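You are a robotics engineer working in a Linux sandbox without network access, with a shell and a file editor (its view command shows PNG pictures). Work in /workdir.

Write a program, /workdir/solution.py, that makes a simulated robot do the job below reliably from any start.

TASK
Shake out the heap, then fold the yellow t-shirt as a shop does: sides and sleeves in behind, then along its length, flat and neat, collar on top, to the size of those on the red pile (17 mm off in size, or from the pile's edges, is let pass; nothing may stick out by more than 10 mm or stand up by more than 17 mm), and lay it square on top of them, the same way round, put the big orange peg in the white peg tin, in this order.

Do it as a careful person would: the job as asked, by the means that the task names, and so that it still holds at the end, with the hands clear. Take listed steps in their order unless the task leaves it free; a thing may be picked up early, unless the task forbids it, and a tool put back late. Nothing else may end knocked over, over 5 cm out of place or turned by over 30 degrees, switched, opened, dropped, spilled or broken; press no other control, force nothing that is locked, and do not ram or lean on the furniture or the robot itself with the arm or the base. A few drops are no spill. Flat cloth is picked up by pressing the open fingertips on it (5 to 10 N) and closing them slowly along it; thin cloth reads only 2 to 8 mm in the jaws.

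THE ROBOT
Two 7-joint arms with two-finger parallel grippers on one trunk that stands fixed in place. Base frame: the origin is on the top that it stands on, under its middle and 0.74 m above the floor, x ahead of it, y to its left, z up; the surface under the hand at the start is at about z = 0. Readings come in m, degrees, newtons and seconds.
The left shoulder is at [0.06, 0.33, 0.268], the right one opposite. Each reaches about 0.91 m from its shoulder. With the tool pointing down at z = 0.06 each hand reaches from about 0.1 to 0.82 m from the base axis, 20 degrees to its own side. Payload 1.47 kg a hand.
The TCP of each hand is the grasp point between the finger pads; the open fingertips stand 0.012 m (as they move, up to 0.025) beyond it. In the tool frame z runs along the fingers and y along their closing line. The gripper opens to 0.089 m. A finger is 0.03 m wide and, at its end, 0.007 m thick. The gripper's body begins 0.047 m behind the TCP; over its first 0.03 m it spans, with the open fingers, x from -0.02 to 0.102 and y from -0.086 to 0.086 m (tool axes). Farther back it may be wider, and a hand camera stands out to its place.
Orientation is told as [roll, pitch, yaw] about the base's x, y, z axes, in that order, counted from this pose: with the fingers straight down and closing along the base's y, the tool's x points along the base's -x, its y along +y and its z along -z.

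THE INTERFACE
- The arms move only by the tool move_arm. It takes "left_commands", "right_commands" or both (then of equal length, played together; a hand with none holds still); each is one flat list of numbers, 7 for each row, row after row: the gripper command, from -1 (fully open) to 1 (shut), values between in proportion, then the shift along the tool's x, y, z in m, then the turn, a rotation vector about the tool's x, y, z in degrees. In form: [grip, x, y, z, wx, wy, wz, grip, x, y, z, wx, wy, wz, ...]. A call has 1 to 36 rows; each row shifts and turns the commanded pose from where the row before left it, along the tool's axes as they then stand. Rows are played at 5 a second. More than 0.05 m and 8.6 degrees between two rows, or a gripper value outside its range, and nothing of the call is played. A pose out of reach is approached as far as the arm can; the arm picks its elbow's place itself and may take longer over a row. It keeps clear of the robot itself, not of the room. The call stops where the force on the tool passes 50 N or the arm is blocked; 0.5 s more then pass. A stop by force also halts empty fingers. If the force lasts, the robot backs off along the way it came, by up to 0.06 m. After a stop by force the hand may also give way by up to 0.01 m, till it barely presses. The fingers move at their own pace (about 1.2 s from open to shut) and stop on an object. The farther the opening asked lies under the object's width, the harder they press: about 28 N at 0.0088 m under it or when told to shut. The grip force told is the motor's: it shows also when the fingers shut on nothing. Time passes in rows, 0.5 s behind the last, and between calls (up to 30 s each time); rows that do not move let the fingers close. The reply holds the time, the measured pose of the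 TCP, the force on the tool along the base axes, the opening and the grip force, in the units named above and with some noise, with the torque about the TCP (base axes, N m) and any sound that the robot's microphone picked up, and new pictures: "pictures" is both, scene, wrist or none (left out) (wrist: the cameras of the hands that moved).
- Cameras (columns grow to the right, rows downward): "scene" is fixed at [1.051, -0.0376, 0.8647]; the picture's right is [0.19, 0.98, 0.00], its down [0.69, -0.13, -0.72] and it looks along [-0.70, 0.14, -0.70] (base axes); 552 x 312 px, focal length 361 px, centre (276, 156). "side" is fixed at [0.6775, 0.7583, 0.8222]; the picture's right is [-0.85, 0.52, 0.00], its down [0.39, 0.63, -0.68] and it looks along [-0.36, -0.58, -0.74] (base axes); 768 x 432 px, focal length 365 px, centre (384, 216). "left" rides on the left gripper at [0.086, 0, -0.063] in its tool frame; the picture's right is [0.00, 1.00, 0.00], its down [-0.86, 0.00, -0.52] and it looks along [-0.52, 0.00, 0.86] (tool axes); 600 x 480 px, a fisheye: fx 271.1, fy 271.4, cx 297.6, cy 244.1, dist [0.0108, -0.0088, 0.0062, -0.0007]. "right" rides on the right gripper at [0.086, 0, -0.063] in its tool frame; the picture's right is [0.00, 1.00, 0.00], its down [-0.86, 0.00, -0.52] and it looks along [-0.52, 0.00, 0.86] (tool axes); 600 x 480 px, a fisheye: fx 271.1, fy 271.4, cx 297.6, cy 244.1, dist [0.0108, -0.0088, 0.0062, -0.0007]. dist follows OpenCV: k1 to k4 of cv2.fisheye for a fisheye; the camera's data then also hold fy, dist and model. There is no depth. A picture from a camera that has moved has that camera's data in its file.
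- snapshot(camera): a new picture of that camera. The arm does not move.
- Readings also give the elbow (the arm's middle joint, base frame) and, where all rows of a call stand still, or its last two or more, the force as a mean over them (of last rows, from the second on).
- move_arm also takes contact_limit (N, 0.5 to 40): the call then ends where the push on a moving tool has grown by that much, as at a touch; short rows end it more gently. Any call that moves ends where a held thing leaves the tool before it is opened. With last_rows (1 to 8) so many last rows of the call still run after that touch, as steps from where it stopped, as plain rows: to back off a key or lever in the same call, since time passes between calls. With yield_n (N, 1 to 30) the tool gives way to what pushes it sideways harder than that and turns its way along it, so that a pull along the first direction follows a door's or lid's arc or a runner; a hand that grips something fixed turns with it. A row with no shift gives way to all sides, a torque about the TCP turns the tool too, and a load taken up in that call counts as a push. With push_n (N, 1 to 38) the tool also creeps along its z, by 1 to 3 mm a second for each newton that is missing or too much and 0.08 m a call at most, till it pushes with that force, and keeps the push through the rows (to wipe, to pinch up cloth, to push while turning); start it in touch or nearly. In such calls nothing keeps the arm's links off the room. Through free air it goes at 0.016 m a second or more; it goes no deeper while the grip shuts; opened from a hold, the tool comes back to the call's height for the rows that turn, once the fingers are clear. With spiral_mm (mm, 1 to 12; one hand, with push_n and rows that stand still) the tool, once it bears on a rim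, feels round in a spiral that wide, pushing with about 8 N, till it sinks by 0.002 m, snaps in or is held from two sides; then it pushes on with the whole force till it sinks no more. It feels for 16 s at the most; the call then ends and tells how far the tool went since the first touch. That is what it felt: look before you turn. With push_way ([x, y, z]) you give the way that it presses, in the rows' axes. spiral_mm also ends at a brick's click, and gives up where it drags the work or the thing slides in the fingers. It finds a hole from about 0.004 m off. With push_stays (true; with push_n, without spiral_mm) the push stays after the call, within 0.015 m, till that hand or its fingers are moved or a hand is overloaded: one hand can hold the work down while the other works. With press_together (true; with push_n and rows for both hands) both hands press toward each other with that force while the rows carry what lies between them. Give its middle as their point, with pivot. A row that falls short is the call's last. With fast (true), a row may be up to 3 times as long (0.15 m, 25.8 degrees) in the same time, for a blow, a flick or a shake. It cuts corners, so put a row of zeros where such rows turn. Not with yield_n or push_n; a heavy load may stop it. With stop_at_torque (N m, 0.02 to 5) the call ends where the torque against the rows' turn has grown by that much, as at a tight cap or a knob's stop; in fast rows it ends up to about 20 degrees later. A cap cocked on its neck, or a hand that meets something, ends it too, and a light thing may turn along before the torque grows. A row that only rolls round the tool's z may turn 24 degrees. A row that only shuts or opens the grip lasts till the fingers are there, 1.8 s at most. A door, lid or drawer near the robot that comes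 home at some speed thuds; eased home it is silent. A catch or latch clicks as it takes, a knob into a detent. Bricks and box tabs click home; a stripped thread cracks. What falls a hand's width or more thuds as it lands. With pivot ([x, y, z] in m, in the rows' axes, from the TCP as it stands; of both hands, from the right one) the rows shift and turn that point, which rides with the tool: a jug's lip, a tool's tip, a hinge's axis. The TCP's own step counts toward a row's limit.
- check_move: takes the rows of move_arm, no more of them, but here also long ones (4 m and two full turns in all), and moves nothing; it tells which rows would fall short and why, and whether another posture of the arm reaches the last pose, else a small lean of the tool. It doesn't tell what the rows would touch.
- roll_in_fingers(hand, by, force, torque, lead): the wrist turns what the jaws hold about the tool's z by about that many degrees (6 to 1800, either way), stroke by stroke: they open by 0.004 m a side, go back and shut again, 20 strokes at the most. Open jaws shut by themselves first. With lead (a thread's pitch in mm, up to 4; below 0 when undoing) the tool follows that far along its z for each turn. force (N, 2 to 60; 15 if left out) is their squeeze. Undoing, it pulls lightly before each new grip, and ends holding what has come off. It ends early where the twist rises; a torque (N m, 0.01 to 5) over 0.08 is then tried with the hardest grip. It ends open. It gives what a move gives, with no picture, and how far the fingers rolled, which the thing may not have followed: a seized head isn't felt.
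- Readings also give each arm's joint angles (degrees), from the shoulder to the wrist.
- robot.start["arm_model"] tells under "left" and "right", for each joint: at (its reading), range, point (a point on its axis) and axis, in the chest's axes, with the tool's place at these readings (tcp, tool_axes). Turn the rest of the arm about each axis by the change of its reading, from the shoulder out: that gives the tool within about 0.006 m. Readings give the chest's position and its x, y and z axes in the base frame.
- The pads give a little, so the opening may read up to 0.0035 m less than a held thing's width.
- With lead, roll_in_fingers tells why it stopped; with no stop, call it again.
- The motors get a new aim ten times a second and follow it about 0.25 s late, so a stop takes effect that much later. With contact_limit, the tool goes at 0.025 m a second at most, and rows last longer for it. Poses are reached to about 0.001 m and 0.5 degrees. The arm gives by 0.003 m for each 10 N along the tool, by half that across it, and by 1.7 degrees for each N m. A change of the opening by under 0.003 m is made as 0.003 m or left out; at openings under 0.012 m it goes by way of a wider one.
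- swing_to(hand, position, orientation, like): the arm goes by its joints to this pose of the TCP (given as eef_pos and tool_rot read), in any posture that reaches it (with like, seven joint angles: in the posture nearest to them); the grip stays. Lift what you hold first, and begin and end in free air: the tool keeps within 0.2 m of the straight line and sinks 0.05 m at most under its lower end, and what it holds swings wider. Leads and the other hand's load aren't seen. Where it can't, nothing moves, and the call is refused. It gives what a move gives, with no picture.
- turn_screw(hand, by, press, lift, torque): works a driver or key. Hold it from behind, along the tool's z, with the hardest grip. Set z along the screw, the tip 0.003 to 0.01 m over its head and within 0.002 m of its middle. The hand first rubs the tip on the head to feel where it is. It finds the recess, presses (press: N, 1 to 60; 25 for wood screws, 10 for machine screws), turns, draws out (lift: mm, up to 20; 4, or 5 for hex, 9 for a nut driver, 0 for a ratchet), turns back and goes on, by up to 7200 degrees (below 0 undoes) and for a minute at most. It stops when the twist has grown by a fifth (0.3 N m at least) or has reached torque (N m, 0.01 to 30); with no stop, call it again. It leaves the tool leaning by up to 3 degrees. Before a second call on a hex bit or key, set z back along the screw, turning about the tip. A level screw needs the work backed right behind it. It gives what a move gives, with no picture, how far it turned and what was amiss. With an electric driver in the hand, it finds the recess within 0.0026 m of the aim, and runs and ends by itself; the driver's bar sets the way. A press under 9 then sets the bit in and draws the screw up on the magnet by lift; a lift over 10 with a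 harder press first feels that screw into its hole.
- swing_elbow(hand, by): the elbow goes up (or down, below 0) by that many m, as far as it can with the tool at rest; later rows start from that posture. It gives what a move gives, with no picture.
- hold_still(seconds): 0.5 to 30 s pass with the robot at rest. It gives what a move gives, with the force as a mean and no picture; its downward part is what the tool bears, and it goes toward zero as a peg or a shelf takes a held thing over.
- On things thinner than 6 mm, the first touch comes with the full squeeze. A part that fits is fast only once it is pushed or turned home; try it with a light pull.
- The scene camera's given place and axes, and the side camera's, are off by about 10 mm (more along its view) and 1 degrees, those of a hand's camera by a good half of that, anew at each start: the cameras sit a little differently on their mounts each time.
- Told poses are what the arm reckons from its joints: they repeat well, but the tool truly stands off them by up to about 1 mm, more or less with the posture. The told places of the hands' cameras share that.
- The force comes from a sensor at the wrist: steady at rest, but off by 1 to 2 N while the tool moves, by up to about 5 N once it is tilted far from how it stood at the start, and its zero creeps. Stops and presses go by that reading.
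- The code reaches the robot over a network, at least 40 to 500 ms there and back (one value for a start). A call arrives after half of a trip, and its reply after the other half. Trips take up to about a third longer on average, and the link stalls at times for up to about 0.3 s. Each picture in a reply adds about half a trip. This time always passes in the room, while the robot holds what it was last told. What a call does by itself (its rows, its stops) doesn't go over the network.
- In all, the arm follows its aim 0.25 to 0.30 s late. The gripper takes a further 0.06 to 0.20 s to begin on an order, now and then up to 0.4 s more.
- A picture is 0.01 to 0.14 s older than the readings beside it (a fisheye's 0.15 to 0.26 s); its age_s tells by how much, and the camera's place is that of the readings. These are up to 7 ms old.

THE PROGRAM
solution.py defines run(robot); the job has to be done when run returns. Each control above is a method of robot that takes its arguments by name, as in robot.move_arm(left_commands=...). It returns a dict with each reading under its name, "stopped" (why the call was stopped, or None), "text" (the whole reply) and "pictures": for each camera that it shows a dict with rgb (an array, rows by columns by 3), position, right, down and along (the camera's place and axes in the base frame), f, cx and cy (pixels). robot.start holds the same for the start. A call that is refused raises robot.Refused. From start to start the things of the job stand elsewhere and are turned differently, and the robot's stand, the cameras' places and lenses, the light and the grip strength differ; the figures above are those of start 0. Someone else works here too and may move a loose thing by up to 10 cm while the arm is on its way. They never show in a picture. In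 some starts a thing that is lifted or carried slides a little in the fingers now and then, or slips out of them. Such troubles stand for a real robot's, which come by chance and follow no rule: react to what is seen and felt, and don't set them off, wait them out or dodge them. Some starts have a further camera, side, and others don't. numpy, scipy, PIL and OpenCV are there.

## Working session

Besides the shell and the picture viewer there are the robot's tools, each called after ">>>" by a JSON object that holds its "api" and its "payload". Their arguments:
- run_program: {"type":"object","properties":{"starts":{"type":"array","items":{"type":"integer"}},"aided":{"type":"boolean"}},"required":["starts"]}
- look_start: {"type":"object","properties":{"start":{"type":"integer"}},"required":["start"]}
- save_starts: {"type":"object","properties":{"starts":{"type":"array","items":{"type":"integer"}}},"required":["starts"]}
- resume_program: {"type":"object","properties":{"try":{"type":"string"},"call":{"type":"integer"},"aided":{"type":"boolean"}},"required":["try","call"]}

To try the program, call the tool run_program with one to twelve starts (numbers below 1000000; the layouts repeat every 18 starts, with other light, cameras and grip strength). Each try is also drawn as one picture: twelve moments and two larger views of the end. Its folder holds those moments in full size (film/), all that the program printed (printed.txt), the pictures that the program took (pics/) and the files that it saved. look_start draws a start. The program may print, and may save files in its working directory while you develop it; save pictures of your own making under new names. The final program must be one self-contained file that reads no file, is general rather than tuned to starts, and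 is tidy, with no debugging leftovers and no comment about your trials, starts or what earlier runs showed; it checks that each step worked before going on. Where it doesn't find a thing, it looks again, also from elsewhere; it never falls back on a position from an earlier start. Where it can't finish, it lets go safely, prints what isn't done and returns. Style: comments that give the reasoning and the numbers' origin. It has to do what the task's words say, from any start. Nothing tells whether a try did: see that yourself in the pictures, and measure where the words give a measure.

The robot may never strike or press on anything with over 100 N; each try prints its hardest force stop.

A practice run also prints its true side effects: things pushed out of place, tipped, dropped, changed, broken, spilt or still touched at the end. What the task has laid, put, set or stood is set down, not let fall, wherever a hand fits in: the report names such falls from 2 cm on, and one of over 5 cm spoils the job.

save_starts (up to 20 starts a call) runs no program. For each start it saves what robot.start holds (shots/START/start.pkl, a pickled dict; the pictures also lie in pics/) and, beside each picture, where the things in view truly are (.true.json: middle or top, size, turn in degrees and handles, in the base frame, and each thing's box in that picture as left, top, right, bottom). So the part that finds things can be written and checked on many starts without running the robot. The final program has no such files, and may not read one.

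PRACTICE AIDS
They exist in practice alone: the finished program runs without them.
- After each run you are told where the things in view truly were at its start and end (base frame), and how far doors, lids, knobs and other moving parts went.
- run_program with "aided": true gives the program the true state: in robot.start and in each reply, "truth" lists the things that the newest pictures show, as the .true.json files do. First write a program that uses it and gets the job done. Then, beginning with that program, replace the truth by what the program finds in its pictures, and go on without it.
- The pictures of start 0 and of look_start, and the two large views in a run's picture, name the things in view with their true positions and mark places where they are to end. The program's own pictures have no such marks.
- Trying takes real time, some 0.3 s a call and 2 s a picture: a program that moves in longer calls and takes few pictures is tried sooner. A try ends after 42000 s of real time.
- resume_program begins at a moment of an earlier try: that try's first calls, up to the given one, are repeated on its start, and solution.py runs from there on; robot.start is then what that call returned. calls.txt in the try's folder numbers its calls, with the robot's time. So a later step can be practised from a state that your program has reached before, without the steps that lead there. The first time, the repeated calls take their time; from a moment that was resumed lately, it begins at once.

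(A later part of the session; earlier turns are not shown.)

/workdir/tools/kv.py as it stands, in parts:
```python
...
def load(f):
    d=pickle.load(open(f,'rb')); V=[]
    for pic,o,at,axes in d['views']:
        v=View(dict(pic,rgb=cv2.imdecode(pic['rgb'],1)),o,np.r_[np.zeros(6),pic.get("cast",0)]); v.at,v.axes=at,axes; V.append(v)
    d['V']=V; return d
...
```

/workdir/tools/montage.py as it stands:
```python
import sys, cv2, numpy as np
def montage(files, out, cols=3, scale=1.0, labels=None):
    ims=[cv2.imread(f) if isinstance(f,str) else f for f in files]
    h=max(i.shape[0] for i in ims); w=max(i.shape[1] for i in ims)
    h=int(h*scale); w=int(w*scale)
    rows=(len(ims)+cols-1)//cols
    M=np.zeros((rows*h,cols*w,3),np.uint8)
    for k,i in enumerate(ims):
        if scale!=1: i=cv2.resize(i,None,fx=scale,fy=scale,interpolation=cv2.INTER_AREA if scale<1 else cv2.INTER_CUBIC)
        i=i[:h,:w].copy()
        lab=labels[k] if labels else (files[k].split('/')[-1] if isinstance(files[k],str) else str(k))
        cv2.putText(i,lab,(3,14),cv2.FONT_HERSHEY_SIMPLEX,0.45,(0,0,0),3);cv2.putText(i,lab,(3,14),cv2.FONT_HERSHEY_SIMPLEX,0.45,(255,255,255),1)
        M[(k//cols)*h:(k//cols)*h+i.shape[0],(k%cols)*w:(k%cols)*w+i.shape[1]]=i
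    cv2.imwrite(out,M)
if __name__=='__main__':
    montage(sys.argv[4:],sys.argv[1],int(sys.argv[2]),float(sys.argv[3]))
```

```bash
cd /workdir; sed -n 330,640p src/p3_job.py; cat src/dev.py
```

```text
    def seam(self, shirt, outline, side, at):
        u, v = shirt.measures(outline.points)
        return shirt.place(side * np.max(side * u[np.abs(v - at) < 0.008]), at)

    def free_sleeves(self, shirt, outline):
        """Drags the shirt to one side and back: the sleeve that trails rolls out from under itself."""
        for side in (self.roomy_side, -self.roomy_side):
            # Pulled by a sleeve, the shirt creeps toward its collar; pulling a little the other way offsets that.
            outward = side * LEFTWARD
            move = self.take(self.alone(BOTH[side < 0]), self.sleeve(shirt, outline, side), -outward, 0,
                             heights=SIDE_HEIGHTS)
            move.by((outward + heading(0) / 4) * SLEEVE_DRAG + UP * 0.004, step=0.02).release(outward).play()
            self.last_seen["shirt"] = outline.centre + outward * SLEEVE_DRAG * 0.8
            shirt, outline = self.find_flat()
        return shirt, outline

    # ----- folding -----

    def fold_side(self, shirt, outline, side, line):
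        """Folds one side and its sleeve onto the back, so that the fold's outer edge comes to lie at u = line."""
        u, v = shirt.measures(outline.points)
        at = np.max(v[np.abs(side * u - 0.12) < 0.01]) - 0.045
        # The hand of that side takes the sleeve; the other one reaches past it to the side seam.
        edges = np.array([self.sleeve(shirt, outline, side), self.seam(shirt, outline, side, at)])[::side]
        ready = edges + UP * 0.14
        ready[int(side > 0), 1] = self.lane - side * 0.08
        move = self.take(self.arms.move(*BOTH).to(ready, 0, 0 * UP), edges, -side * shirt.across, 0,
                         heights=SIDE_HEIGHTS)
        # The bend takes up 8 mm more cloth than a sharp crease would.
        u, v = shirt.measures(move.tip)
        lines = line - side * TAPER * (v - 0.11)
        heights = column([SLEEVE_ENDS[side < 0], 0.012][::side])
        move.fold_over(shirt.place(2 * lines + side * 0.008 - u, v) + UP * heights, 30,
                       azimuth(shirt.down) - move.yaw)
        move.release(-side * shirt.across).play()
        outline = self.find_shirt(0.006)
        u, v = shirt.measures(outline.points)
        edge = np.median(u[(side * u > 0) & (v > 0.06) & (v < 0.2)])
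        self.insist(abs(edge - line) < 0.015 and np.max(side * (u - edge)) < 0.018, "a side is not folded in cleanly")
        return outline, edge

    def fold_sides(self, shirt, outline, width):
        outline, first = self.fold_side(shirt, outline, 1, width / 2)
        outline, _ = self.fold_side(shirt, outline, -1, first - width)
        u, v = shirt.measures(outline.points)
        body = (v > 0.06) & (v < 0.34)
        slope, middle = np.mean([np.polyfit(v[body & (side * u > 0)], u[body & (side * u > 0)], 1) for side in SIDES], axis=0)
        return Frame(shirt.place(middle, v.min()), shirt.down + slope * shirt.across), outline

    def fold_length(self, strip, outline, length):
        """Folds the collar end over onto the hem end, which turns the collar's face up."""
        u, v = strip.measures(outline.points)
        across = COLLAR_PINCH[0] * SIDES
        edges = strip.place(across, np.array([np.min(v[np.abs(u - a) < 0.008]) for a in across]))
        move = self.take(self.arms.move(*BOTH), edges, strip.down, 90 * SIDES, inside=COLLAR_PINCH[1], heights=COLLAR_HEIGHTS)
        u, v = strip.measures(move.tip)
        move.fold_over(strip.place(u, 2 * length + 0.025 - v) + UP * 0.016, END_LEAN)
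        self.last_seen["shirt"] = strip.place(0, 1.5 * length)
        move.release(strip.down, 0.035).play()
        return Packet(self.find_shirt(0.012), -strip.down)

    # ----- stacking -----

    def find_pile(self, covered=False):
        """With the shirt lying square on it, the pile is measured by that, its collar being away from the robot."""
        if covered:
            return Packet(self.find_patch("pile", yellow, PILE_TOP + 0.012), unit(self.pile_home.down + heading(180)))
        self.pile = Packet(self.find_patch("pile", red, PILE_TOP - 0.005), rim=PILE_RIM)
        return self.pile

    def push(self, pile, lengthwise, along, aside=0.0, turn=0.0):
        """Pushes the pile like a cart, low down and with the two open fingers against one of its sides.

        They stand 0.096 m apart, which steers it while it goes no more than 14 degrees askew, on bends of 0.3 m.
        Returns where it should then lie.
        """
        way, other, half = ((pile.pose.down, pile.pose.across, pile.length / 2) if lengthwise else
                            (pile.pose.across, pile.pose.down, pile.width / 2))
        way, along = way * np.sign(along), abs(along)
        aside = np.clip(aside, -along / 4, along / 4) * np.sign(np.cross(way, other)[2])
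        turn = np.clip(turn, -np.degrees(along / 0.3), np.degrees(along / 0.3))
        # Leaning keeps the fingers off the shirts above the lowest one.
        centre, back, low = pile.pose.origin, half + 0.005, UP * (0.008 - tip_rise(OPEN))
        ready = centre - way * (back + 0.032)
        arm = azimuth(ready - SHOULDER["left"])
        yaw = arm + wrap(azimuth(-way) - arm)
        move = self.alone("left")
        move.to(ready + UP * 0.17, yaw, 15 * way, OPEN).play()
        self.arms.raise_elbow("left")
        move.restart()
        move.to(ready + UP * 0.085).play()
        if move.to(ready + low).play(contact_limit=6)["stopped"]:
            move.by(UP * 0.1).play()
            return centre
        rows = int(np.ceil(along / 0.02))
        move.to(centre - way * back + low, step=0.016)
        for k in np.arange(1, rows + 1) / rows:
            course = heading(azimuth(way) + turn * (k - 0.5 / rows))
            centre = centre + (course * along + np.cross(UP, course) * aside) / rows
            ahead = heading(azimuth(way) + turn * k)
            move.to(centre - ahead * back + low, yaw + turn * k, 15 * ahead)
        move.wait().by(-ahead * 0.02).by(UP * 0.12).play()
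        return centre

    def move_pile(self, pile, goal, tolerance, covered=False):
        """Pushes the pile to a place and a direction, with a new look after each push; returns it as it then lies.

        Lengthwise pushes are made at the outer end of the way, and only where the arm's foot leaves room behind.
        """
        for _ in range(6):
            pose = pile.pose
            u, v = Frame(pose.origin, pose.down + goal.down).measures(goal.origin)
            room = np.linalg.norm(flat(pose.place(0, -0.15 * np.sign(v)) - SHOULDER["left"])) > 0.18
            if abs(v) > tolerance and room and (abs(u) < tolerance or goal.origin[1] < pose.origin[1] - 0.1):
                self.last_seen["pile"] = self.push(pile, True, v)
            elif abs(u) > tolerance:
                self.last_seen["pile"] = self.push(pile, False, u, v, wrap(azimuth(goal.down) - azimuth(pose.down)))
            else:
                break
            pile = self.find_pile(covered)
        return pile

    def carry(self, packet, floor, pile):
        """Hangs the packet, which lies at height `floor`, by its fold and lays it on the pile, collar first."""
        edges = packet.frame.place(-CARRY_PINCH[0] * SIDES, np.full(2, packet.length)) + UP * floor
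        # On the pile the outer finger has to pass over the edge, where on the table it skims.
        move = self.take(self.arms.move(*BOTH), edges, -packet.frame.down, 90 * SIDES, inside=CARRY_PINCH[1],
                         heights=(0.002, 0.006) if floor else CARRY_HEIGHTS)
        u, v = packet.frame.measures(move.tip)
        hang, start = v.mean(), flat(move.tip)
        for back, z in ((0.03, floor + 0.06), (0.13, floor + hang - 0.02), (0.14, PILE_TOP + hang + 0.04)):
            move.to(start - packet.frame.down * back + UP * z, lean=0 * UP)
        collar = pile.frame.place(u, 0 * u + (pile.length - packet.length) / 2 + 0.001) + UP * PILE_TOP
        # The side that was folded first, at the left, rolls out 6 mm farther than the other as it hangs.
        down, offset = pile.frame.down, 0.003 * pile.frame.across
        yaws = move.yaw + wrap(azimuth(down) - azimuth(packet.frame.down))
        move.to(collar + offset - down * 0.025 + UP * (hang + 0.04), yaws).wait(2).play()
        self.last_seen["shirt"] = pile.pose.origin
        move.check_hold().to(collar + offset - down * 0.02 + UP * hang)
        move.to(collar + down * (hang - 0.07) + UP * 0.05, lean=down * CARRY_LEAN / 2, step=0.03)
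        move.to(collar + down * hang + UP * 0.014, lean=down * CARRY_LEAN, step=0.02)
        move.wait().release(down, 0.035).play()
        return Packet(self.find_shirt(PILE_TOP + 0.012), down)

    def square_up(self, packet, pile):
        """Brings the fingers in from both sides to the pile's edges, where the shirt hangs over them most."""
        outward = -column(SIDES) * pile.frame.across
        u, v = pile.frame.measures(packet.outline.points)
        at = [np.clip(v[np.argmax(-side * u)], 0.05, pile.length - 0.05) for side in SIDES]
        flush = pile.frame.place(0, np.array(at)) + outward * (pile.width + FINGER_WIDTH) / 2 + UP * (PILE_TOP - 0.003)
        self.part()
        move = self.arms.move(*BOTH).to(flush + 0.035 * outward + UP * 0.15, azimuth(outward), 0 * UP, SQUARE_GAP)
        move.by(UP * -0.15).to(flush + 0.001 * outward, step=0.009).wait().by(0.02 * outward).by(UP * 0.1).play()
        return Packet(self.find_shirt(PILE_TOP + 0.012), pile.frame.down)

    def flaw_of(self, packet, pile):
        """What is amiss with the shirt on the pile, by the newest views. Red would show if the pile had slid."""
        grid = Grid(pile.pose.origin, 0.25, 0.0015)
        shown = [packet.beyond(part.points).max() for part in self.table.patches(self.views, grid, PILE_TOP, red, 0.0005)]
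        if packet.size_miss(pile) > SIZE_LEEWAY:
            return "the shirt is not the size of those on the pile"
        if packet.sticks_out > STICKING_LEEWAY:
            return "a part of the shirt sticks out"
        if max([packet.edge_miss(pile)] + shown) > SIZE_LEEWAY:
            return "the shirt does not lie square on the pile"
        return None

    def stack(self, packet):
        """Lays the packet on the pile, which is first fetched to where both hands reach it."""
        pile = self.find_pile()
        self.pile_home, self.fetched = self.pile_home or pile.pose, True
        beside = Frame([min(0.36, self.table.far_edge - 0.25), packet.pose.origin[1] + 0.225], heading(180))
        pile = self.move_pile(pile, beside, 0.025)
        packet = self.carry(Packet(self.find_shirt(0.012), packet.frame.down), 0, pile)
        packet = self.mend(packet, pile)
        flaw = self.flaw_of(packet, pile)
        self.insist(not flaw, flaw)
        self.stacked = True

    def mend(self, packet, pile):
        if 0.012 < np.linalg.norm(packet.pose.origin - pile.pose.origin) < 0.04:
            packet = self.carry(packet, PILE_TOP, pile)
        if 0.008 < pile.beyond(packet.outline.points).max() < 0.028:
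            packet = self.square_up(packet, pile)
        return packet

    def clear_pile(self):
        """If the shirt lies on the pile or close by it, picks it up and lays it at the far side of the lane."""
        for aside in (0.0, 0.04, -0.04, 0.0):
            outline = self.find_shirt(PILE_TOP / 2)
            if self.pile.beyond(outline.points).min() > 0.06:
                return
            # Its height is not known, so the fingers feel for it, and shut while they press.
            spot = outline.centre + aside * heading(0)
            move = self.alone("left", 0.45)
            move.to(spot + UP * 0.16, 45, 0 * UP, 0.04).to(spot + UP * 0.09).play()
            move.to(spot).play(contact_limit=6)
            move.to(gap=0).wait().by(UP * 0.1).play()
            if self.holding():
                self.last_seen["shirt"] = np.array([0.45, self.lane - 0.08, 0])
                move.by(UP * 0.2).to([0.42, self.lane - 0.05, 0.5]).wait(2).to([0.47, self.lane - 0.15, 0.04])
                move.release(-LEFTWARD).play(rows_a_call=6)
        raise Setback("the shirt does not come off the pile")

    def return_pile(self):
        """Pushes the pile back to where it stood, if it has been fetched."""
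        if self.fetched:
            if not self.stacked:
                self.clear_pile()
            pile = self.move_pile(self.find_pile(self.stacked), self.pile_home, 0.02, self.stacked)
            if np.linalg.norm(pile.pose.origin - self.pile_home.origin) > 0.04:
                raise Setback("the pile is not back in its place")
            self.fetched = False

    def fold_and_stack(self):
        self.return_pile()
        pile = self.find_pile()
        shirt, outline = self.free_sleeves(*self.spread())
        # The two halves never lie quite on one another, which makes the packet wider than the strip.
        strip, outline = self.fold_sides(shirt, outline, pile.width - NARROWER)
        packet = self.fold_length(strip, outline, pile.length)
        # Hanging by its fold on the way to the pile evens out small flaws.
        self.insist(packet.size_miss(pile) < 0.025 and packet.sticks_out < 0.02, "the shirt is not folded neatly")
        self.stack(packet)

    # ----- the peg -----

    def find_peg(self):
        def find(views, grid):
            peg = find_peg(views, grid, self.table)
            return peg and (peg[0], peg)
        return self.search("peg", find)

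    def find_tin(self):
        def find(views, grid):
            tin = find_tin(views, grid, self.table)
            return None if tin is None else (tin, tin)
        return self.search("tin", find)

    def take_peg(self, hand):
        """Takes the peg across its middle, after a last look from close by, and lifts it just over the tin's height."""
        peg, axis = self.find_peg()
        move = self.alone(hand)
        yaw = self.yaw_for(hand, peg, np.cross(axis, UP), 45 * SIDE[hand])
        found = find_peg(self.look(move.to(peg + UP * 0.11, yaw, 0 * UP, 0.04)), Grid(peg, 0.2, 0.001), self.table)
        if found is None:
            raise Setback("the peg is no longer there")
        peg, axis = found
        yaw = self.yaw_for(hand, peg, np.cross(axis, UP), yaw)
        move.to(peg + UP * 0.11, yaw).to(peg + UP * 0.07).play()
        if move.to(peg + UP * 0.003).play(contact_limit=4)["stopped"] and move.tip[0, 2] > 0.008:
            raise Setback("a finger came down on something")
        move.to(gap=0.008).wait().by(UP * (TIN_HEIGHT + 0.022)).play()
        if not self.holding():
            raise Setback("the peg is not in the hand")
        return move

    def put_peg_away(self):
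        tin = self.find_tin()
        if holds_peg(self.views, tin):
            return
        hand = BOTH[int(tin[1] < 0)]
        outward, over = SIDE[hand] * LEFTWARD, UP * (TIN_HEIGHT + 0.025)
        move = self.take_peg(hand)
        # The peg has 7 mm to spare at each end; if one meets the rim, it sits off centre in the fingers.
        for offset in (0, 0.008, -0.008, 0.016, -0.016):
            views = self.look(move.to(tin - 0.085 * outward + over, 90 * SIDE[hand], 25 * outward))
            tin = find_tin(views, Grid(tin, 0.2, 0.001), self.table)
            tin = self.find_tin() if tin is None else tin
            move.restart()
            move.to(tin + offset * outward + over, lean=0 * UP).by(UP * -0.012).play()
            move.to(tin + offset * outward + UP * 0.004).play(contact_limit=4)
            if move.check_hold().tip[0, 2] < 0.02:
                break
            move.to(flat(move.tip) + over).play()
        else:
            raise Setback("the peg does not go into the tin")
        move.to(gap=0.026).wait().by(UP * 0.15).play()
        self.last_seen["tin"] = tin
        tin = self.find_tin()
        if not holds_peg(self.views, tin):
            raise Setback("the peg is not in the tin")


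def run(robot):
    job = Job(robot)
    if not job.attempt(job.survey, 3):
        print("Not done: the whole job.")
        return
    for left in reversed(range(FOLDING_TRIES)):
        job.last_try = not left or job.arms.reading["clock"] > LATE
        if job.attempt(job.fold_and_stack, 1) or job.last_try:
            break
    steps = (("folding the shirt onto the pile", job.stacked),
             ("pushing the pile back to its place", job.attempt(job.return_pile, 3)),
             ("putting the peg in its tin", job.attempt(job.put_peg_away, 4)))
    job.let_go()
    for step, done in steps:
        if not done:
            print(f"Not done: {step}.")
    for flaw in job.flaws:
        print(f"Not as asked: {flaw}.")


# ===== development only =====
import sys, os, re, time, contextlib, traceback, pickle
np.set_printoptions(precision=3, suppress=True, linewidth=220)
_m = re.search(r'start(\d+)', os.getcwd()); START = int(_m.group(1)) if _m else -1
SCENE = set()
_call = Arms.call; _N = [0]; _TRUTH = {}; _K = [0]
def call(self, control, **k):
    t = time.time(); c = self.reading.get('clock', 0); _N[0] += 1
    names = [f.name for f in traceback.extract_stack() if f.name not in ('call', 'play', 'look', '<module>', 'run', 'main', 'w')]; who = names[-2:]
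    if k.get('pictures') == 'none' and set(names) & SCENE: k['pictures'] = 'both'
    L = _call(self, control, **k); R = self.reading
    print('#%d %s %s t=%.1f (+%.1f) real %.0f' % (_N[0], control[:5], '/'.join(who), R['clock'], R['clock'] - c, time.time() - t), L['stopped'] or '')
    for h in BOTH:
        if h + '_commands' in k or k.get('hand') == h:
            p = self.pose(h); print('     ', h[0], p[:3], 'yaw %.0f lean' % p[3], p[4:6].round(), 'F', R[h + '_ft_force'], 'o', R[h + '_opening'], 'q', np.round(R[h + '_joint angles']).astype(int).tolist())
    for l in L['text'].split('\n'):
        if not re.match(r'(clock|left_|right_|chest|(left|right) joints allow)', l) and l.strip(): print('      >', l[:300])
    T = L.get('truth', []) if k.get('pictures', 'none') != 'none' else []
    if isinstance(T, dict): T = T.get('things', T)
    for t in T:
        if t['name'] == 'yellow t-shirt': print('      Y corners', t['corners'], 'own', t['own_corners'], 'neck', t['neck'], 'top', t['top_z'], 'open', t['lies_open']); _TRUTH['Y'] = t
        if t['name'] == 'folded red t-shirt': print('      R', t['centre'], t['yaw']); _TRUTH['R'] = t
    return L
Arms.call = call
def keep(tag, views, grid, z, outline=None):
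    _K[0] += 1
    pickle.dump(dict(tag=tag, n=_N[0], z=z, views=[(dict(v.picture, rgb=cv2.imencode('.jpg', v.picture['rgb'], [1, 96])[1]), v.opening, v.at, v.axes) for v in views],
                     centre=grid.corner - grid.cell * np.array(grid.shape) / 2, outline=None if outline is None else outline.points), open('k%02d_%s.pkl' % (_K[0], tag), 'wb'))
_patches = Table.patches
def patches(self, views, grid, z, colour, *a, **k):
    r = _patches(self, views, grid, z, colour, *a, **k)
    if len(views) <= 4:
        who = [f.name for f in traceback.extract_stack() if f.name in dir(Job) and f.name not in ('search', 'find_patch', 'find_shirt')]
        keep(who[-1] if who else 'x', views, grid, z, r[0] if r else None); print('   KEEP', _K[0], who[-1:], r and (r[0].centre[:2], round(r[0].area, 4)))
    return r
Table.patches = patches
_pk = Packet.__init__
def pk(self, *a, **k):
    _pk(self, *a, **k); print('   PACKET', self.pose.origin[:2], 'collar az %.1f  %.3f x %.3f out %.3f' % (azimuth(-self.frame.down), self.width, self.length, self.sticks_out))
Packet.__init__ = pk
_ts = Job.take_stock
def ts(self, pairs):
    _ts(self, pairs); print('   STOCK lane %.3f xe %.3f' % (self.lane, self.table.far_edge), self.last_seen); pickle.dump((self.table.corners, self.mount, self.lane), open('stock.pkl', 'wb'))
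Job.take_stock = ts
main = run
def run(robot):
    t0 = time.time()
    with open('log.txt', 'w', buffering=1) as f, contextlib.redirect_stdout(f):
        try: main(robot)
        except Exception: traceback.print_exc(file=f); print(traceback.format_exc()[-200:], file=sys.stderr)
    print('real', int(time.time() - t0), 'calls', _N[0])
```

```bash
cd /workdir; echo ------; cat tools/kv.py; echo -----; cat tools/pv.py; echo -----; cat tools/tin2.py; echo -----; cat tools/states.py
```

```text
------
"""kv.py out.png run_glob [tags] : maps of the kept views, one row per run"""
import sys,glob,pickle,re,os; sys.path.insert(0,'/workdir'); sys.path.insert(0,'/workdir/tools')
import numpy as np, cv2
from job import *
from montage import montage
np.set_printoptions(precision=3,suppress=True,linewidth=200)
def load(f):
    d=pickle.load(open(f,'rb')); V=[]
    for pic,o,at,axes in d['views']:
        v=View(dict(pic,rgb=cv2.imdecode(pic['rgb'],1)),o,np.r_[np.zeros(6),pic.get("cast",0)]); v.at,v.axes=at,axes; V.append(v)
    d['V']=V; return d
def table(run):
    t=Table.__new__(Table); t.corners=pickle.load(open(run+'/stock.pkl','rb'))[0]; t.far_edge=np.sort(t.corners[:,0])[2]; return t
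def fused(V,g,z):
    acc=0;w=0
    for v in V:
        rgb,seen=v.onto(g,z); d=np.linalg.norm(g.points(z)-v.at,axis=-1); ww=(seen*(0.2/d)**24+1e-20*0)[...,None]; acc=acc+rgb*ww; w=w+ww
    return np.ascontiguousarray((acc/np.maximum(w,1e-30)).astype(np.uint8)[...,::-1])
def draw(f,half=(0.24,0.29),cell=0.0018,edge=True,centre=None,view=None):
    d=load(f); c=d['centre'] if d['outline'] is None else (d['outline'].min(0)+d['outline'].max(0))/2
    g=Grid(c if centre is None else centre,np.array(half),cell); im=fused(d['V'] if view is None else d['V'][view:view+1],g,d['z'])
    if edge and d['outline'] is not None: cv2.polylines(im,[g.pixels(d['outline']).round().astype(np.int32)],True,(255,0,0),1)
    return im,g,d
def files(run,pat=''): return [f for f in sorted(glob.glob(run+'/k*.pkl')) if re.search(pat,os.path.basename(f))]
def runs(b,S=None): return sorted(glob.glob(f'/workdir/runs/{b}_start*'),key=lambda r:int(r.split('start')[1])) if S is None else [f'/workdir/runs/{b}_start{s}' for s in S]
def sheet(out,R,pat,cols=None,**k):
    rows=[[(draw(f,**k)[0],r.split('start')[1]+' '+os.path.basename(f)[1:-4]) for f in files(r,pat)] for r in R]
    if cols: it=sum(rows,[])
    else:
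        cols=max(map(len,rows)); z=np.zeros_like(max(rows,key=len)[0][0]); it=sum([r+[(z,'')]*(cols-len(r)) for r in rows],[])
    montage([i[0] for i in it],'/workdir/view/'+out,cols,1.0,[i[1] for i in it])
def outline_of(f,z=None):
    d=load(f); g=Grid(d['centre'],np.array([.36,.42]),.0015); z=z or d['z']
    seen=sum(v.onto(g,z)[1] for v in d['V'])>0
    m=agreement(d['V'],g,z,yellow)>.85
    idx=ndimage.distance_transform_edt(~seen,return_distances=False,return_indices=True); m=m[tuple(idx)]
    m&=g.points(0)[...,0]<table(os.path.dirname(f)).far_edge-.004
    return outlines(morph(morph(m,cv2.MORPH_CLOSE,2),cv2.MORPH_OPEN,2),g,.008)[0]
-----
"""views from a run's pics folder"""
from kv import *
import json
def pics(run,hand,mount=None,opening=OPEN):
    if mount is None: mount=pickle.load(open(run+'/stock.pkl','rb'))[1][hand]
    if not isinstance(mount,np.ndarray): mount=mount.mount
    out=[]
    for j in sorted(glob.glob(f'{run}/pics/*_{hand}.json')):
        out.append((int(os.path.basename(j)[:3]),j,mount))
    return out
def view(p,opening=OPEN):
    d=json.load(open(p[1])); d['rgb']=cv2.imread(p[1][:-4]+'png')[...,::-1].copy(); return View(d,opening,p[2])
-----
from pv import *
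def ring_score(views,grid,c=0.03):
    reach=int((TIN_RADIUS+0.008)/grid.cell); y,x=np.mgrid[-reach:reach+1,-reach:reach+1]*grid.cell; r=np.hypot(x,y)+1e-9
    ring=np.exp(-((r-TIN_RADIUS)/0.0015)**2); ring/=ring.sum()
    tot=np.zeros(grid.shape); n=np.zeros(grid.shape)
    for v in views:
        rgb,seen=v.onto(grid,TIN_HEIGHT)
        gy,gx=np.gradient(cv2.GaussianBlur(np.log(rgb[...,0]+20.0),(0,0),0.8)); m=np.hypot(gx,gy)+c
        whole=cv2.filter2D(seen.astype(float),-1,ring)>0.97
        tot-=whole*(cv2.filter2D(gx/m,-1,ring*x/r)+cv2.filter2D(gy/m,-1,ring*y/r)); n+=whole
    return tot/np.maximum(n,1),n
if __name__=='__main__':
    rows=[]
    for r in runs('019')+runs('020')+runs('021')+runs('022')+runs('023'):
        if not os.path.exists(r+'/stock.pkl'): continue
        s=int(r.split('start')[1])%18; T=[t for h in ('right','side','scene') for f in glob.glob(f'/workdir/shots/{s}/pics/000_{h}.true.json') for t in (lambda d:d.get('things',d) if isinstance(d,dict) else d)(json.load(open(f))) if 'tin' in t['name']][0]
        tin=flat(T.get('centre') or T.get('top')); tb=table(r)
        def ev(V,g,tag):
            sc,n=ring_score(V,g); P=g.points(0.); on=((P[...,:2]>tb.corners.min(0)[:2]+0.03)&(P[...,:2]<tb.corners.max(0)[:2]-0.03)).all(-1)&(P[...,0]>0.17)
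            near=np.linalg.norm(P-tin,axis=-1)<0.025; b=np.unravel_index((sc*on*~near).argmax(),g.shape)
            rows.append((os.path.basename(r),tag,(sc*near).max() if (n*(np.linalg.norm(P-tin,axis=-1)<0.004)).max()>0 else np.nan,(sc*on*~near).max(),P[b][:2]))
        L,R=pics(r,'left'),pics(r,'right')
        ev([view(p) for p in L[1:6]+R[1:6]],Grid([0.4,0],np.array([.4,.9]),0.002),'survey')
        for Q in (L[6:],R[6:]):
            for k in list(range(0,len(Q)-8,9))+list(range(max(0,len(Q)-8),len(Q))):
                v=view(Q[k]); ev([v],Grid(v.at,np.array([.36,.42]),0.0015),os.path.basename(Q[k][1]))
    pickle.dump(rows,open('/tmp/tin.pkl','wb'))
    for tag in (True,False):
        Q=[r for r in rows if (r[1]=='survey')==tag]; A=np.array([r[2:4] for r in Q]); print(len(A),np.nanpercentile(A,[0,2,10,50,90,98,100],axis=0).T)
        print(*sorted([r for r in Q if r[2]==r[2]],key=lambda r:r[2])[:8],sep='\n'); print(*sorted(Q,key=lambda r:-r[3])[:6],sep='\n')
-----
"""all kept spread states with truth and the action that led to them"""
import sys; sys.path.insert(0,'/workdir/tools')
from kv import *
import ast
def states(batches):
    out=[]
    for b in batches:
      for r in runs(b):
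        if not os.path.exists(r+'/log.txt') or not os.path.exists(r+'/stock.pkl'): continue
        own=None; act=None; neck=None
        for l in open(r+'/log.txt'):
            m=re.search(r'own (\[\[.*?\]\]) neck (\[.*?\])',l)
            if m: own=np.array(ast.literal_eval(m.group(1))); neck=np.array(ast.literal_eval(m.group(2)))
            if l.startswith('#'):
                for w in ('shake','lay_by_ends','lay_by_hem','clear_pile','fold_','let_go','free_sl','turn_over'):
                    if w in l: act=w
            m=re.match(r"   KEEP (\d+) \['(spread|find_flat)'\] \(",l)
            if m and own is not None:
                f=r+'/k%02d_%s.pkl'%(int(m.group(1)),m.group(2)); out.append(dict(f=f,own=own,neck=neck,act=act,name=os.path.basename(r).replace('_start',':')+' k'+m.group(1)))
    return out
def as_outline(P):
    o=Outline.__new__(Outline); o.points=P; sl=np.cross(P,np.roll(P,-1,0))[:,2]/2; o.area=sl.sum(); o.centre=sl@(P+np.roll(P,-1,0))/3/sl.sum()
    o.normals=unit(np.cross(np.roll(P,-3,0)-np.roll(P,3,0),UP)); o.tree=cKDTree(P); return o
if __name__=='__main__':
    S=states(['%03d'%i for i in range(13,25)])
    import collections; print(collections.Counter((s['name'][:3],s['act']) for s in S))
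```

```bash
cd /workdir; cat exp/stereo.py; echo -----; cat exp/e023.py | tail -60; echo -----; cat tools/mock5.py; ls runs | tr '\n' ' '
```

```text
def say(*a): print(*a, file=sys.stderr); print('SAY', *a)
def stereo(j, tag, spot, z):
    move = j.alone('left'); spot = flat(spot) + UP * (0.2 + z)
    views = j.look(move.to(spot - [0.03, 0.04, 0], 90, 25 * LEFTWARD, OPEN)) + j.look(move.by([0.06, 0, 0]))
    keep('st_' + tag, views, Grid(spot, 0.2, 0.001), z)
def after(name, hook):
    f = getattr(Job, name)
    def w(j, *a, **k):
        r = f(j, *a, **k); hook(j, r, *a); return r
    setattr(Job, name, w)
def size(p): return '%.3f x %.3f out %.3f' % (p.width, p.length, p.sticks_out)
def h_len(j, p, *a): say('folded', size(p), 't', int(j.arms.reading['clock'])); stereo(j, 'packet', p.pose.origin, 0.02)
def h_carry(j, p, old, floor, pile):
    stereo(j, 'stack', p.pose.origin, 0.06)
    say('laid', size(p), 'edge %.3f' % p.edge_miss(pile), np.round(pile.pose.measures(p.pose.origin), 3), '%.1f' % wrap(azimuth(p.frame.down) - azimuth(pile.frame.down)), 'top', _TRUTH.get('Y', {}).get('top_z'))
after('fold_length', h_len); after('carry', h_carry)
_lg = Job.let_go
def lg(j):
    e = sys.exc_info()[1]
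    if e: say('SETBACK', traceback.extract_tb(e.__traceback__)[1].name, str(e)[:90]); traceback.print_exc(file=sys.stdout)
    _lg(j)
Job.let_go = lg
_in = Job.insist
def ins(j, good, flaw):
    if not good: say('FLAW', flaw)
    _in(j, good, flaw)
Job.insist = ins
-----
def say(*a): print(*a, file=sys.stderr); print('SAY', *a)
def stereo(j, tag, spot, z):
    move = j.alone('left'); spot = flat(spot) + UP * (0.2 + z)
    views = j.look(move.to(spot - [0.03, 0.04, 0], 90, 25 * LEFTWARD, OPEN)) + j.look(move.by([0.06, 0, 0]))
    keep('st_' + tag, views, Grid(spot, 0.2, 0.001), z)
def after(name, hook):
    f = getattr(Job, name)
    def w(j, *a, **k):
        r = f(j, *a, **k); hook(j, r, *a); return r
    setattr(Job, name, w)
def size(p): return '%.3f x %.3f out %.3f' % (p.width, p.length, p.sticks_out)
def h_len(j, p, *a): say('folded', size(p), 't', int(j.arms.reading['clock'])); stereo(j, 'packet', p.pose.origin, 0.02)
def h_carry(j, p, old, floor, pile):
    stereo(j, 'stack', p.pose.origin, 0.06)
    say('laid', size(p), 'edge %.3f' % p.edge_miss(pile), np.round(pile.pose.measures(p.pose.origin), 3), '%.1f' % wrap(azimuth(p.frame.down) - azimuth(pile.frame.down)), 'top', _TRUTH.get('Y', {}).get('top_z'))
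after('fold_length', h_len); after('carry', h_carry)
_lg = Job.let_go
def lg(j):
    e = sys.exc_info()[1]
    if e: say('SETBACK', traceback.extract_tb(e.__traceback__)[1].name, str(e)[:90]); traceback.print_exc(file=sys.stdout)
    _lg(j)
Job.let_go = lg
_in = Job.insist
def ins(j, good, flaw):
    if not good: say('FLAW', flaw)
    _in(j, good, flaw)
Job.insist = ins
SCENE = {'square_up', 'clear_pile'}
ROUNDS = 12
def report(j, tag, p, pile):
    u, v = pile.pose.measures(p.outline.points)
    say(tag, size(p), 'ext %.3f' % p.extent[0], 'over', np.round(1e3 * np.array([-u.min() - pile.width / 2, u.max() - pile.width / 2, -v.min() - pile.length / 2, v.max() - pile.length / 2])), 'top', _TRUTH.get('Y', {}).get('top_z'), j.flaw_of(p, pile) or '')
h_carry = None
Job.carry = Job.carry.__closure__[0].cell_contents
def mend(j, p, pile):
    report(j, 'laid', p, pile); stereo(j, 'stack', p.pose.origin, 0.06)
    if ROUND[0] == 0 and START % 2:
        p = j.carry(p, PILE_TOP, pile); report(j, 'relaid', p, pile); stereo(j, 'relaid', p.pose.origin, 0.06)
    if pile.beyond(p.outline.points).max() < 0.03:
        p = j.square_up(p, pile); report(j, 'squared', p, pile); stereo(j, 'squared', p.pose.origin, 0.06)
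    return p
Job.mend = mend; ROUND = [0]
def main(robot):
    global NARROWER, TAPER, SQUARE_GAP, CARRY_PINCH
    j = Job(robot); j.survey(); j.last_try = True
    for k in range(2):
        ROUND[0] = k; j.stacked = False
        NARROWER, TAPER = ((0.016, 0.015), (0.018, 0.0))[k] if START % 4 < 2 else ((0.016, 0.015), (0.012, 0.02))[k]
        CARRY_PINCH = (0.075, 0.028) if START % 3 == k else (0.064, 0.028)
        SQUARE_GAP = 0.02 if START % 3 == 2 else 0.045
        j.attempt(j.fold_and_stack, 1)
        if j.arms.reading['clock'] > 520: break
    j.attempt(j.return_pile, 3); j.attempt(j.put_peg_away, 4); j.let_go()
-----
"""kinematic mock of the whole job"""
import sys,io,contextlib,types,traceback; sys.path.insert(0,'/workdir/tools'); sys.path.insert(0,'/workdir')
from mock import *
Mock.hold_still=lambda s,seconds:s.out(1); Mock.swing_elbow=lambda s,hand,by:s.out(2)
for n in map(int,sys.argv[1:]):
    G_={'START':n}; exec(open('/workdir/job.py').read()+'\nimport sys,traceback\n'+open('/workdir/exp/dry.py').read().split('def attempt')[0].replace('.385','.42').replace('.24, .128','.229, .133'),G_); J=types.SimpleNamespace(**G_)
    T=lay(n%18); heap=np.array(T['yellow t-shirt']['centre']); peg=np.array(T['big orange peg']['centre']); P=T['folded red t-shirt']; tin=J.flat(peg)+[.08,-.13,0]
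    m=Mock(n); j=J.Job(m)
    for k,h in enumerate(J.BOTH): j.arms.swing(h,np.array([0.36,0.28*J.SIDES[k],0.275]),140*J.SIDES[k],10*J.heading(140*J.SIDES[k]))
    j.table=types.SimpleNamespace(patches=lambda *a:[],far_edge=round((heap[0]+0.12-0.03)/0.05)*0.05+0.03); j.lane=max(-.165,np.clip(0,peg[1]+0.28,P['centre'][1]-0.375))
    J.Job.look=lambda j,m:(m.wait(2).play(),[])[1]
    J.Job.holding=lambda j:[h for h in J.BOTH if j.arms.gap[h]<.02]
    _st=J.stance
    def st(h,e,i):
        r=_st(h,e,i); sk=J.wrap(J.azimuth(r[0])-J.azimuth(i))
        if abs(sk)>1 or np.linalg.norm(r[1]) or not J.SPAN[0]<J.span(h,e+i*.02,r[1]+r[0]*7)<J.SPAN[1]: print('   stance',h,e.round(2),'skew %.0f'%sk,r[1].round(),'span %.3f'%J.span(h,e+i*.02,r[1]+r[0]*7),file=sys.stderr)
        return r
    G_['stance']=st
    def find_pile(j,covered=False):
        j.views_of(np.array(P['centre'])); d=-J.heading(P['yaw']+90); j.pile=J.Packet(J.poly(J.Frame(np.array(P['centre'])-d*0.11,d),J.PACK)); return j.pile
    J.Job.find_pile=find_pile; _p=J.Job.push
    def push(j,pile,l,along,aside=0,turn=0):
        c=_p(j,pile,l,along,aside,turn); P['centre']=c; P['yaw']+=np.clip(turn,-np.degrees(abs(along)/.3),np.degrees(abs(along)/.3)); print('   push',l,c.round(3),round(P['yaw']+90),file=sys.stderr); return c
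    J.Job.push=push
    sh=J.Frame([min(0.625,j.table.far_edge-0.012)-0.44,j.lane,0],J.heading(0)); k=[0]
    def find_shirt(z=0):
        c=j.last_seen.get('shirt',np.array([0.4,j.lane,0])); j.views_of(c); who=sys._getframe(1).f_code.co_name
        f=J.Frame([sh.origin[0],c[1],0],sh.down)
        if who=='find_flat': return J.poly(f,J.FULL)
        if who=='fold_side' and not k[0]:
            k[0]=1; o=J.poly(f,J.FULL); o.points[:,1]=np.minimum(o.points[:,1],c[1]+0.09); return o
        if who=='fold_side': return J.poly(f,J.STRIP)
        d=-sh.down if who in('fold_length','stack') else -J.heading(P['yaw']+90); return J.poly(J.Frame(c-d*0.11,d),J.PACK)
    j.find_shirt=find_shirt; j.views_of(sh.place(0,0.2)); print('==',n,'lane %.2f'%j.lane,file=sys.stderr)
    def spread():
        j.shake(J.poly(J.Frame(heap-[0.05,0,0],J.heading(0)),[(0,0),(.08,0),(.08,.1)]),-72); j.views_of(sh.place(0,0.2))
        j.lay_by_ends(J.poly(J.Frame([0.4,j.lane-0.22,0],J.heading(90)),[(0,0),(.05,0),(.05,.44)]),75,-90); j.views_of(sh.place(0,0.2))
        j.lay_by_hem(J.poly(J.Frame([0.58-.42,j.lane,0],J.heading(0)),J.FULL),np.array([[0.58,j.lane+.16,0],[0.58,j.lane-.16,0]]),J.heading(180)); j.views_of(sh.place(0,0.2))
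        return sh,J.poly(sh,J.FULL)
    j.spread=spread; j.roomy_side=-1 if j.lane<0 else 1
    j.fold_and_stack(); pile=j.find_pile()
    j.carry(pile,J.PILE_TOP,pile); j.square_up(pile,pile); j.stacked=False; j.return_pile()
    G_['find_tin']=lambda *a:tin; G_['find_peg']=lambda *a:(J.flat(peg),J.heading(T['big orange peg']['yaw'])); hp=iter([0,1]); G_['holds_peg']=lambda *a:next(hp)
    j.last_seen.update(peg=J.flat(peg),tin=tin); j.put_peg_away(); j.let_go()
    print('   clock',round(m.st['clock']),'calls',m.n,file=sys.stderr)
002_start1 003_start0 004_start13 004_start5 004_start7 004_start9 005_start0 005_start1 005_start13 005_start15 005_start2 005_start3 005_start4 005_start5 005_start6 005_start7 005_start8 005_start9 007_start0 008_start1 009_start0 010_start3 011_start0 011_start1 011_start18 011_start19 011_start21 011_start22 011_start26 011_start3 011_start36 011_start4 011_start40 011_start8 012_start10 012_start11 012_start12 012_start14 012_start17 012_start2 012_start5 012_start6 013_start0 013_start1 013_start14 013_start15 013_start16 013_start2 013_start3 013_start4 013_start5 013_start7 013_start8 013_start9 014_start0 014_start1 014_start14 014_start15 014_start16 014_start2 014_start3 014_start4 014_start5 014_start7 014_start8 014_start9 015_start0 015_start1 015_start10 015_start13 015_start16 015_start3 016_start17 016_start24 016_start3 016_start6 017_start0 017_start1 017_start13 017_start15 017_start16 017_start17 017_start2 017_start3 017_start4 017_start5 017_start7 017_start9 018_start0 018_start1 018_start17 018_start3 018_start4 018_start7 019_start0 019_start1 019_start10 019_start14 019_start17 019_start2 019_start3 019_start4 019_start5 019_start6 019_start8 019_start9 020_start0 020_start1 020_start10 020_start13 020_start16 020_start17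 020_start2 020_start3 020_start4 020_start5 020_start7 020_start9 021_start1 021_start10 021_start12 021_start13 021_start16 021_start17 021_start19 021_start27 021_start4 021_start5 021_start8 021_start9 022_start0 022_start1 022_start10 022_start11 022_start12 022_start13 022_start14 022_start15 022_start17 022_start3 022_start6 022_start8 023_start108 023_start110 023_start112 023_start113 023_start114 023_start115 023_start117 023_start118 023_start119 023_start121 023_start124 023_start125 
```

```bash
cd /workdir; cat tools/cal2.py; python3 -c "
import pickle,glob
for f in sorted(glob.glob('runs/02*/errors.pkl'))[:3]: print(f,pickle.load(open(f,'rb')))
print(len(glob.glob('runs/02*/errors.pkl')))"; ls runs/023_start119 runs/023_start119/pics | head -150 | tr '\n' ' '
```

```text
from pv import *
from scipy.signal import find_peaks
import time
from multiprocessing import Pool
def one(r):
    out=[]; E={}
    for h in BOTH:
        P=pics(r,h,np.zeros(7))[1:6]; t=time.time(); e=E[h]=camera_errors([view(p) for p in P],[0.38,0.22*SIDE[h]]); t=time.time()-t
        sp=[]
        for k in (0,1,2,4):
            v=view(P[k][:2]+(e,)); g=Grid([0.35,v.at[1]-0.08*SIDE[h]],np.array([.33,.03]),0.0005); rgb,seen=v.onto(g,0)
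            L=np.log(rgb[...,1]+10.); p=np.median(ndimage.gaussian_filter1d(L,14,axis=0)-ndimage.gaussian_filter1d(L,3,axis=0),axis=1)*seen.all(1)
            d=np.diff(find_peaks(p,height=0.15,distance=200)[0])*0.5; sp+=list(d[abs(d-160)<10])
        out.append('%s %s %.1f'%(h[0],np.r_[e[:3]*1e3,np.degrees(e[3:6]),e[6:]*100].round(1),np.median(sp) if sp else 0))
    print(os.path.basename(r),*out,'%.1fs'%t); pickle.dump(E,open(r+'/errors.pkl','wb'))
if __name__=='__main__':
    cv2.setNumThreads(1); Pool(2).map(one,[r for b in sys.argv[1:] for r in runs(b) if os.path.exists(r+'/stock.pkl')])
runs/022_start0/errors.pkl {'left': array([-0.00265351, -0.00077366, -0.00364717,  0.00318288, -0.0061645 ,
        0.01453317,  0.09490886]), 'right': array([-0.00015171,  0.00014223,  0.00065729,  0.00958881, -0.00312938,
       -0.00380943,  0.13135685])}
runs/022_start1/errors.pkl {'left': array([ 0.00317005, -0.00166686, -0.00812453, -0.01130849, -0.0133215 ,
        0.01326635,  0.00532211]), 'right': array([ 0.00053242,  0.00297329, -0.01183979, -0.0041444 , -0.01484471,
        0.00357141, -0.00100203])}
runs/022_start10/errors.pkl {'left': array([-0.00290508, -0.0021652 ,  0.01354942,  0.00429288,  0.01090928,
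        0.00154122, -0.07383166]), 'right': array([ 0.00167757,  0.00551442,  0.00252965,  0.00779227, -0.01127328,
        0.00286503, -0.06536319])}
24
runs/023_start119: calls.txt errors.pkl film film.png k01_find_pile.pkl k02_spread.pkl k03_spread.pkl k04_spread.pkl k05_spread.pkl k06_spread.pkl k07_spread.pkl k08_spread.pkl k09_find_flat.pkl k10_find_flat.pkl k11_fold_side.pkl k12_fold_side.pkl k13_fold_length.pkl k14_st_packet.pkl k15_find_pile.pkl k16_find_pile.pkl k17_stack.pkl k18_carry.pkl k19_flaw_of.pkl k20_st_stack.pkl k21_carry.pkl k22_flaw_of.pkl k23_st_relaid.pkl k24_square_up.pkl k25_flaw_of.pkl k26_st_squared.pkl k27_flaw_of.pkl k28_clear_pile.pkl k29_clear_pile.pkl k30_find_pile.pkl k31_find_pile.pkl k32_find_pile.pkl k33_spread.pkl k34_spread.pkl k35_spread.pkl k36_spread.pkl k37_spread.pkl k38_spread.pkl k39_spread.pkl k40_spread.pkl k41_spread.pkl k42_spread.pkl k43_spread.pkl k44_spread.pkl log.txt pics printed.txt solution.py stock.pkl  runs/023_start119/pics: 000_left.json 000_left.png 000_right.json 000_right.png 000_scene.json 000_scene.png 000_side.json 000_side.png 004_left.json 004_left.png 004_right.json 004_right.png 005_left.json 005_left.png 005_right.json 005_right.png 006_left.json 006_left.png 006_right.json 006_right.png 008_left.json 008_left.png 008_right.json 008_right.png 009_left.json 009_left.png 009_right.json 009_right.png 013_left.json 013_left.png 014_left.json 014_left.png 017_left.json 017_left.png 018_left.json 018_left.png 038_left.json 038_left.png 038_right.json 038_right.png 050_left.json 050_left.png 050_right.json 050_right.png 070_left.json 070_left.png 070_right.json 070_right.png 079_left.json 079_left.png 079_right.json 079_right.png 090_left.json 090_left.png 090_right.json 090_right.png 100_left.json 100_left.png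 100_right.json 100_right.png 106_left.json 106_left.png 106_right.json 106_right.png 114_left.json 114_left.png 114_right.json 114_right.png 122_left.json 122_left.png 122_right.json 122_right.png 129_left.json 129_left.png 129_right.json 129_right.png 136_left.json 136_left.png 136_right.json 136_right.png 139_left.json 139_left.png 140_left.json 140_left.png 141_left.json 141_left.png 142_left.json 142_left.png 150_left.json 150_left.png 151_left.json 151_left.png 154_left.json 154_left.png 
```

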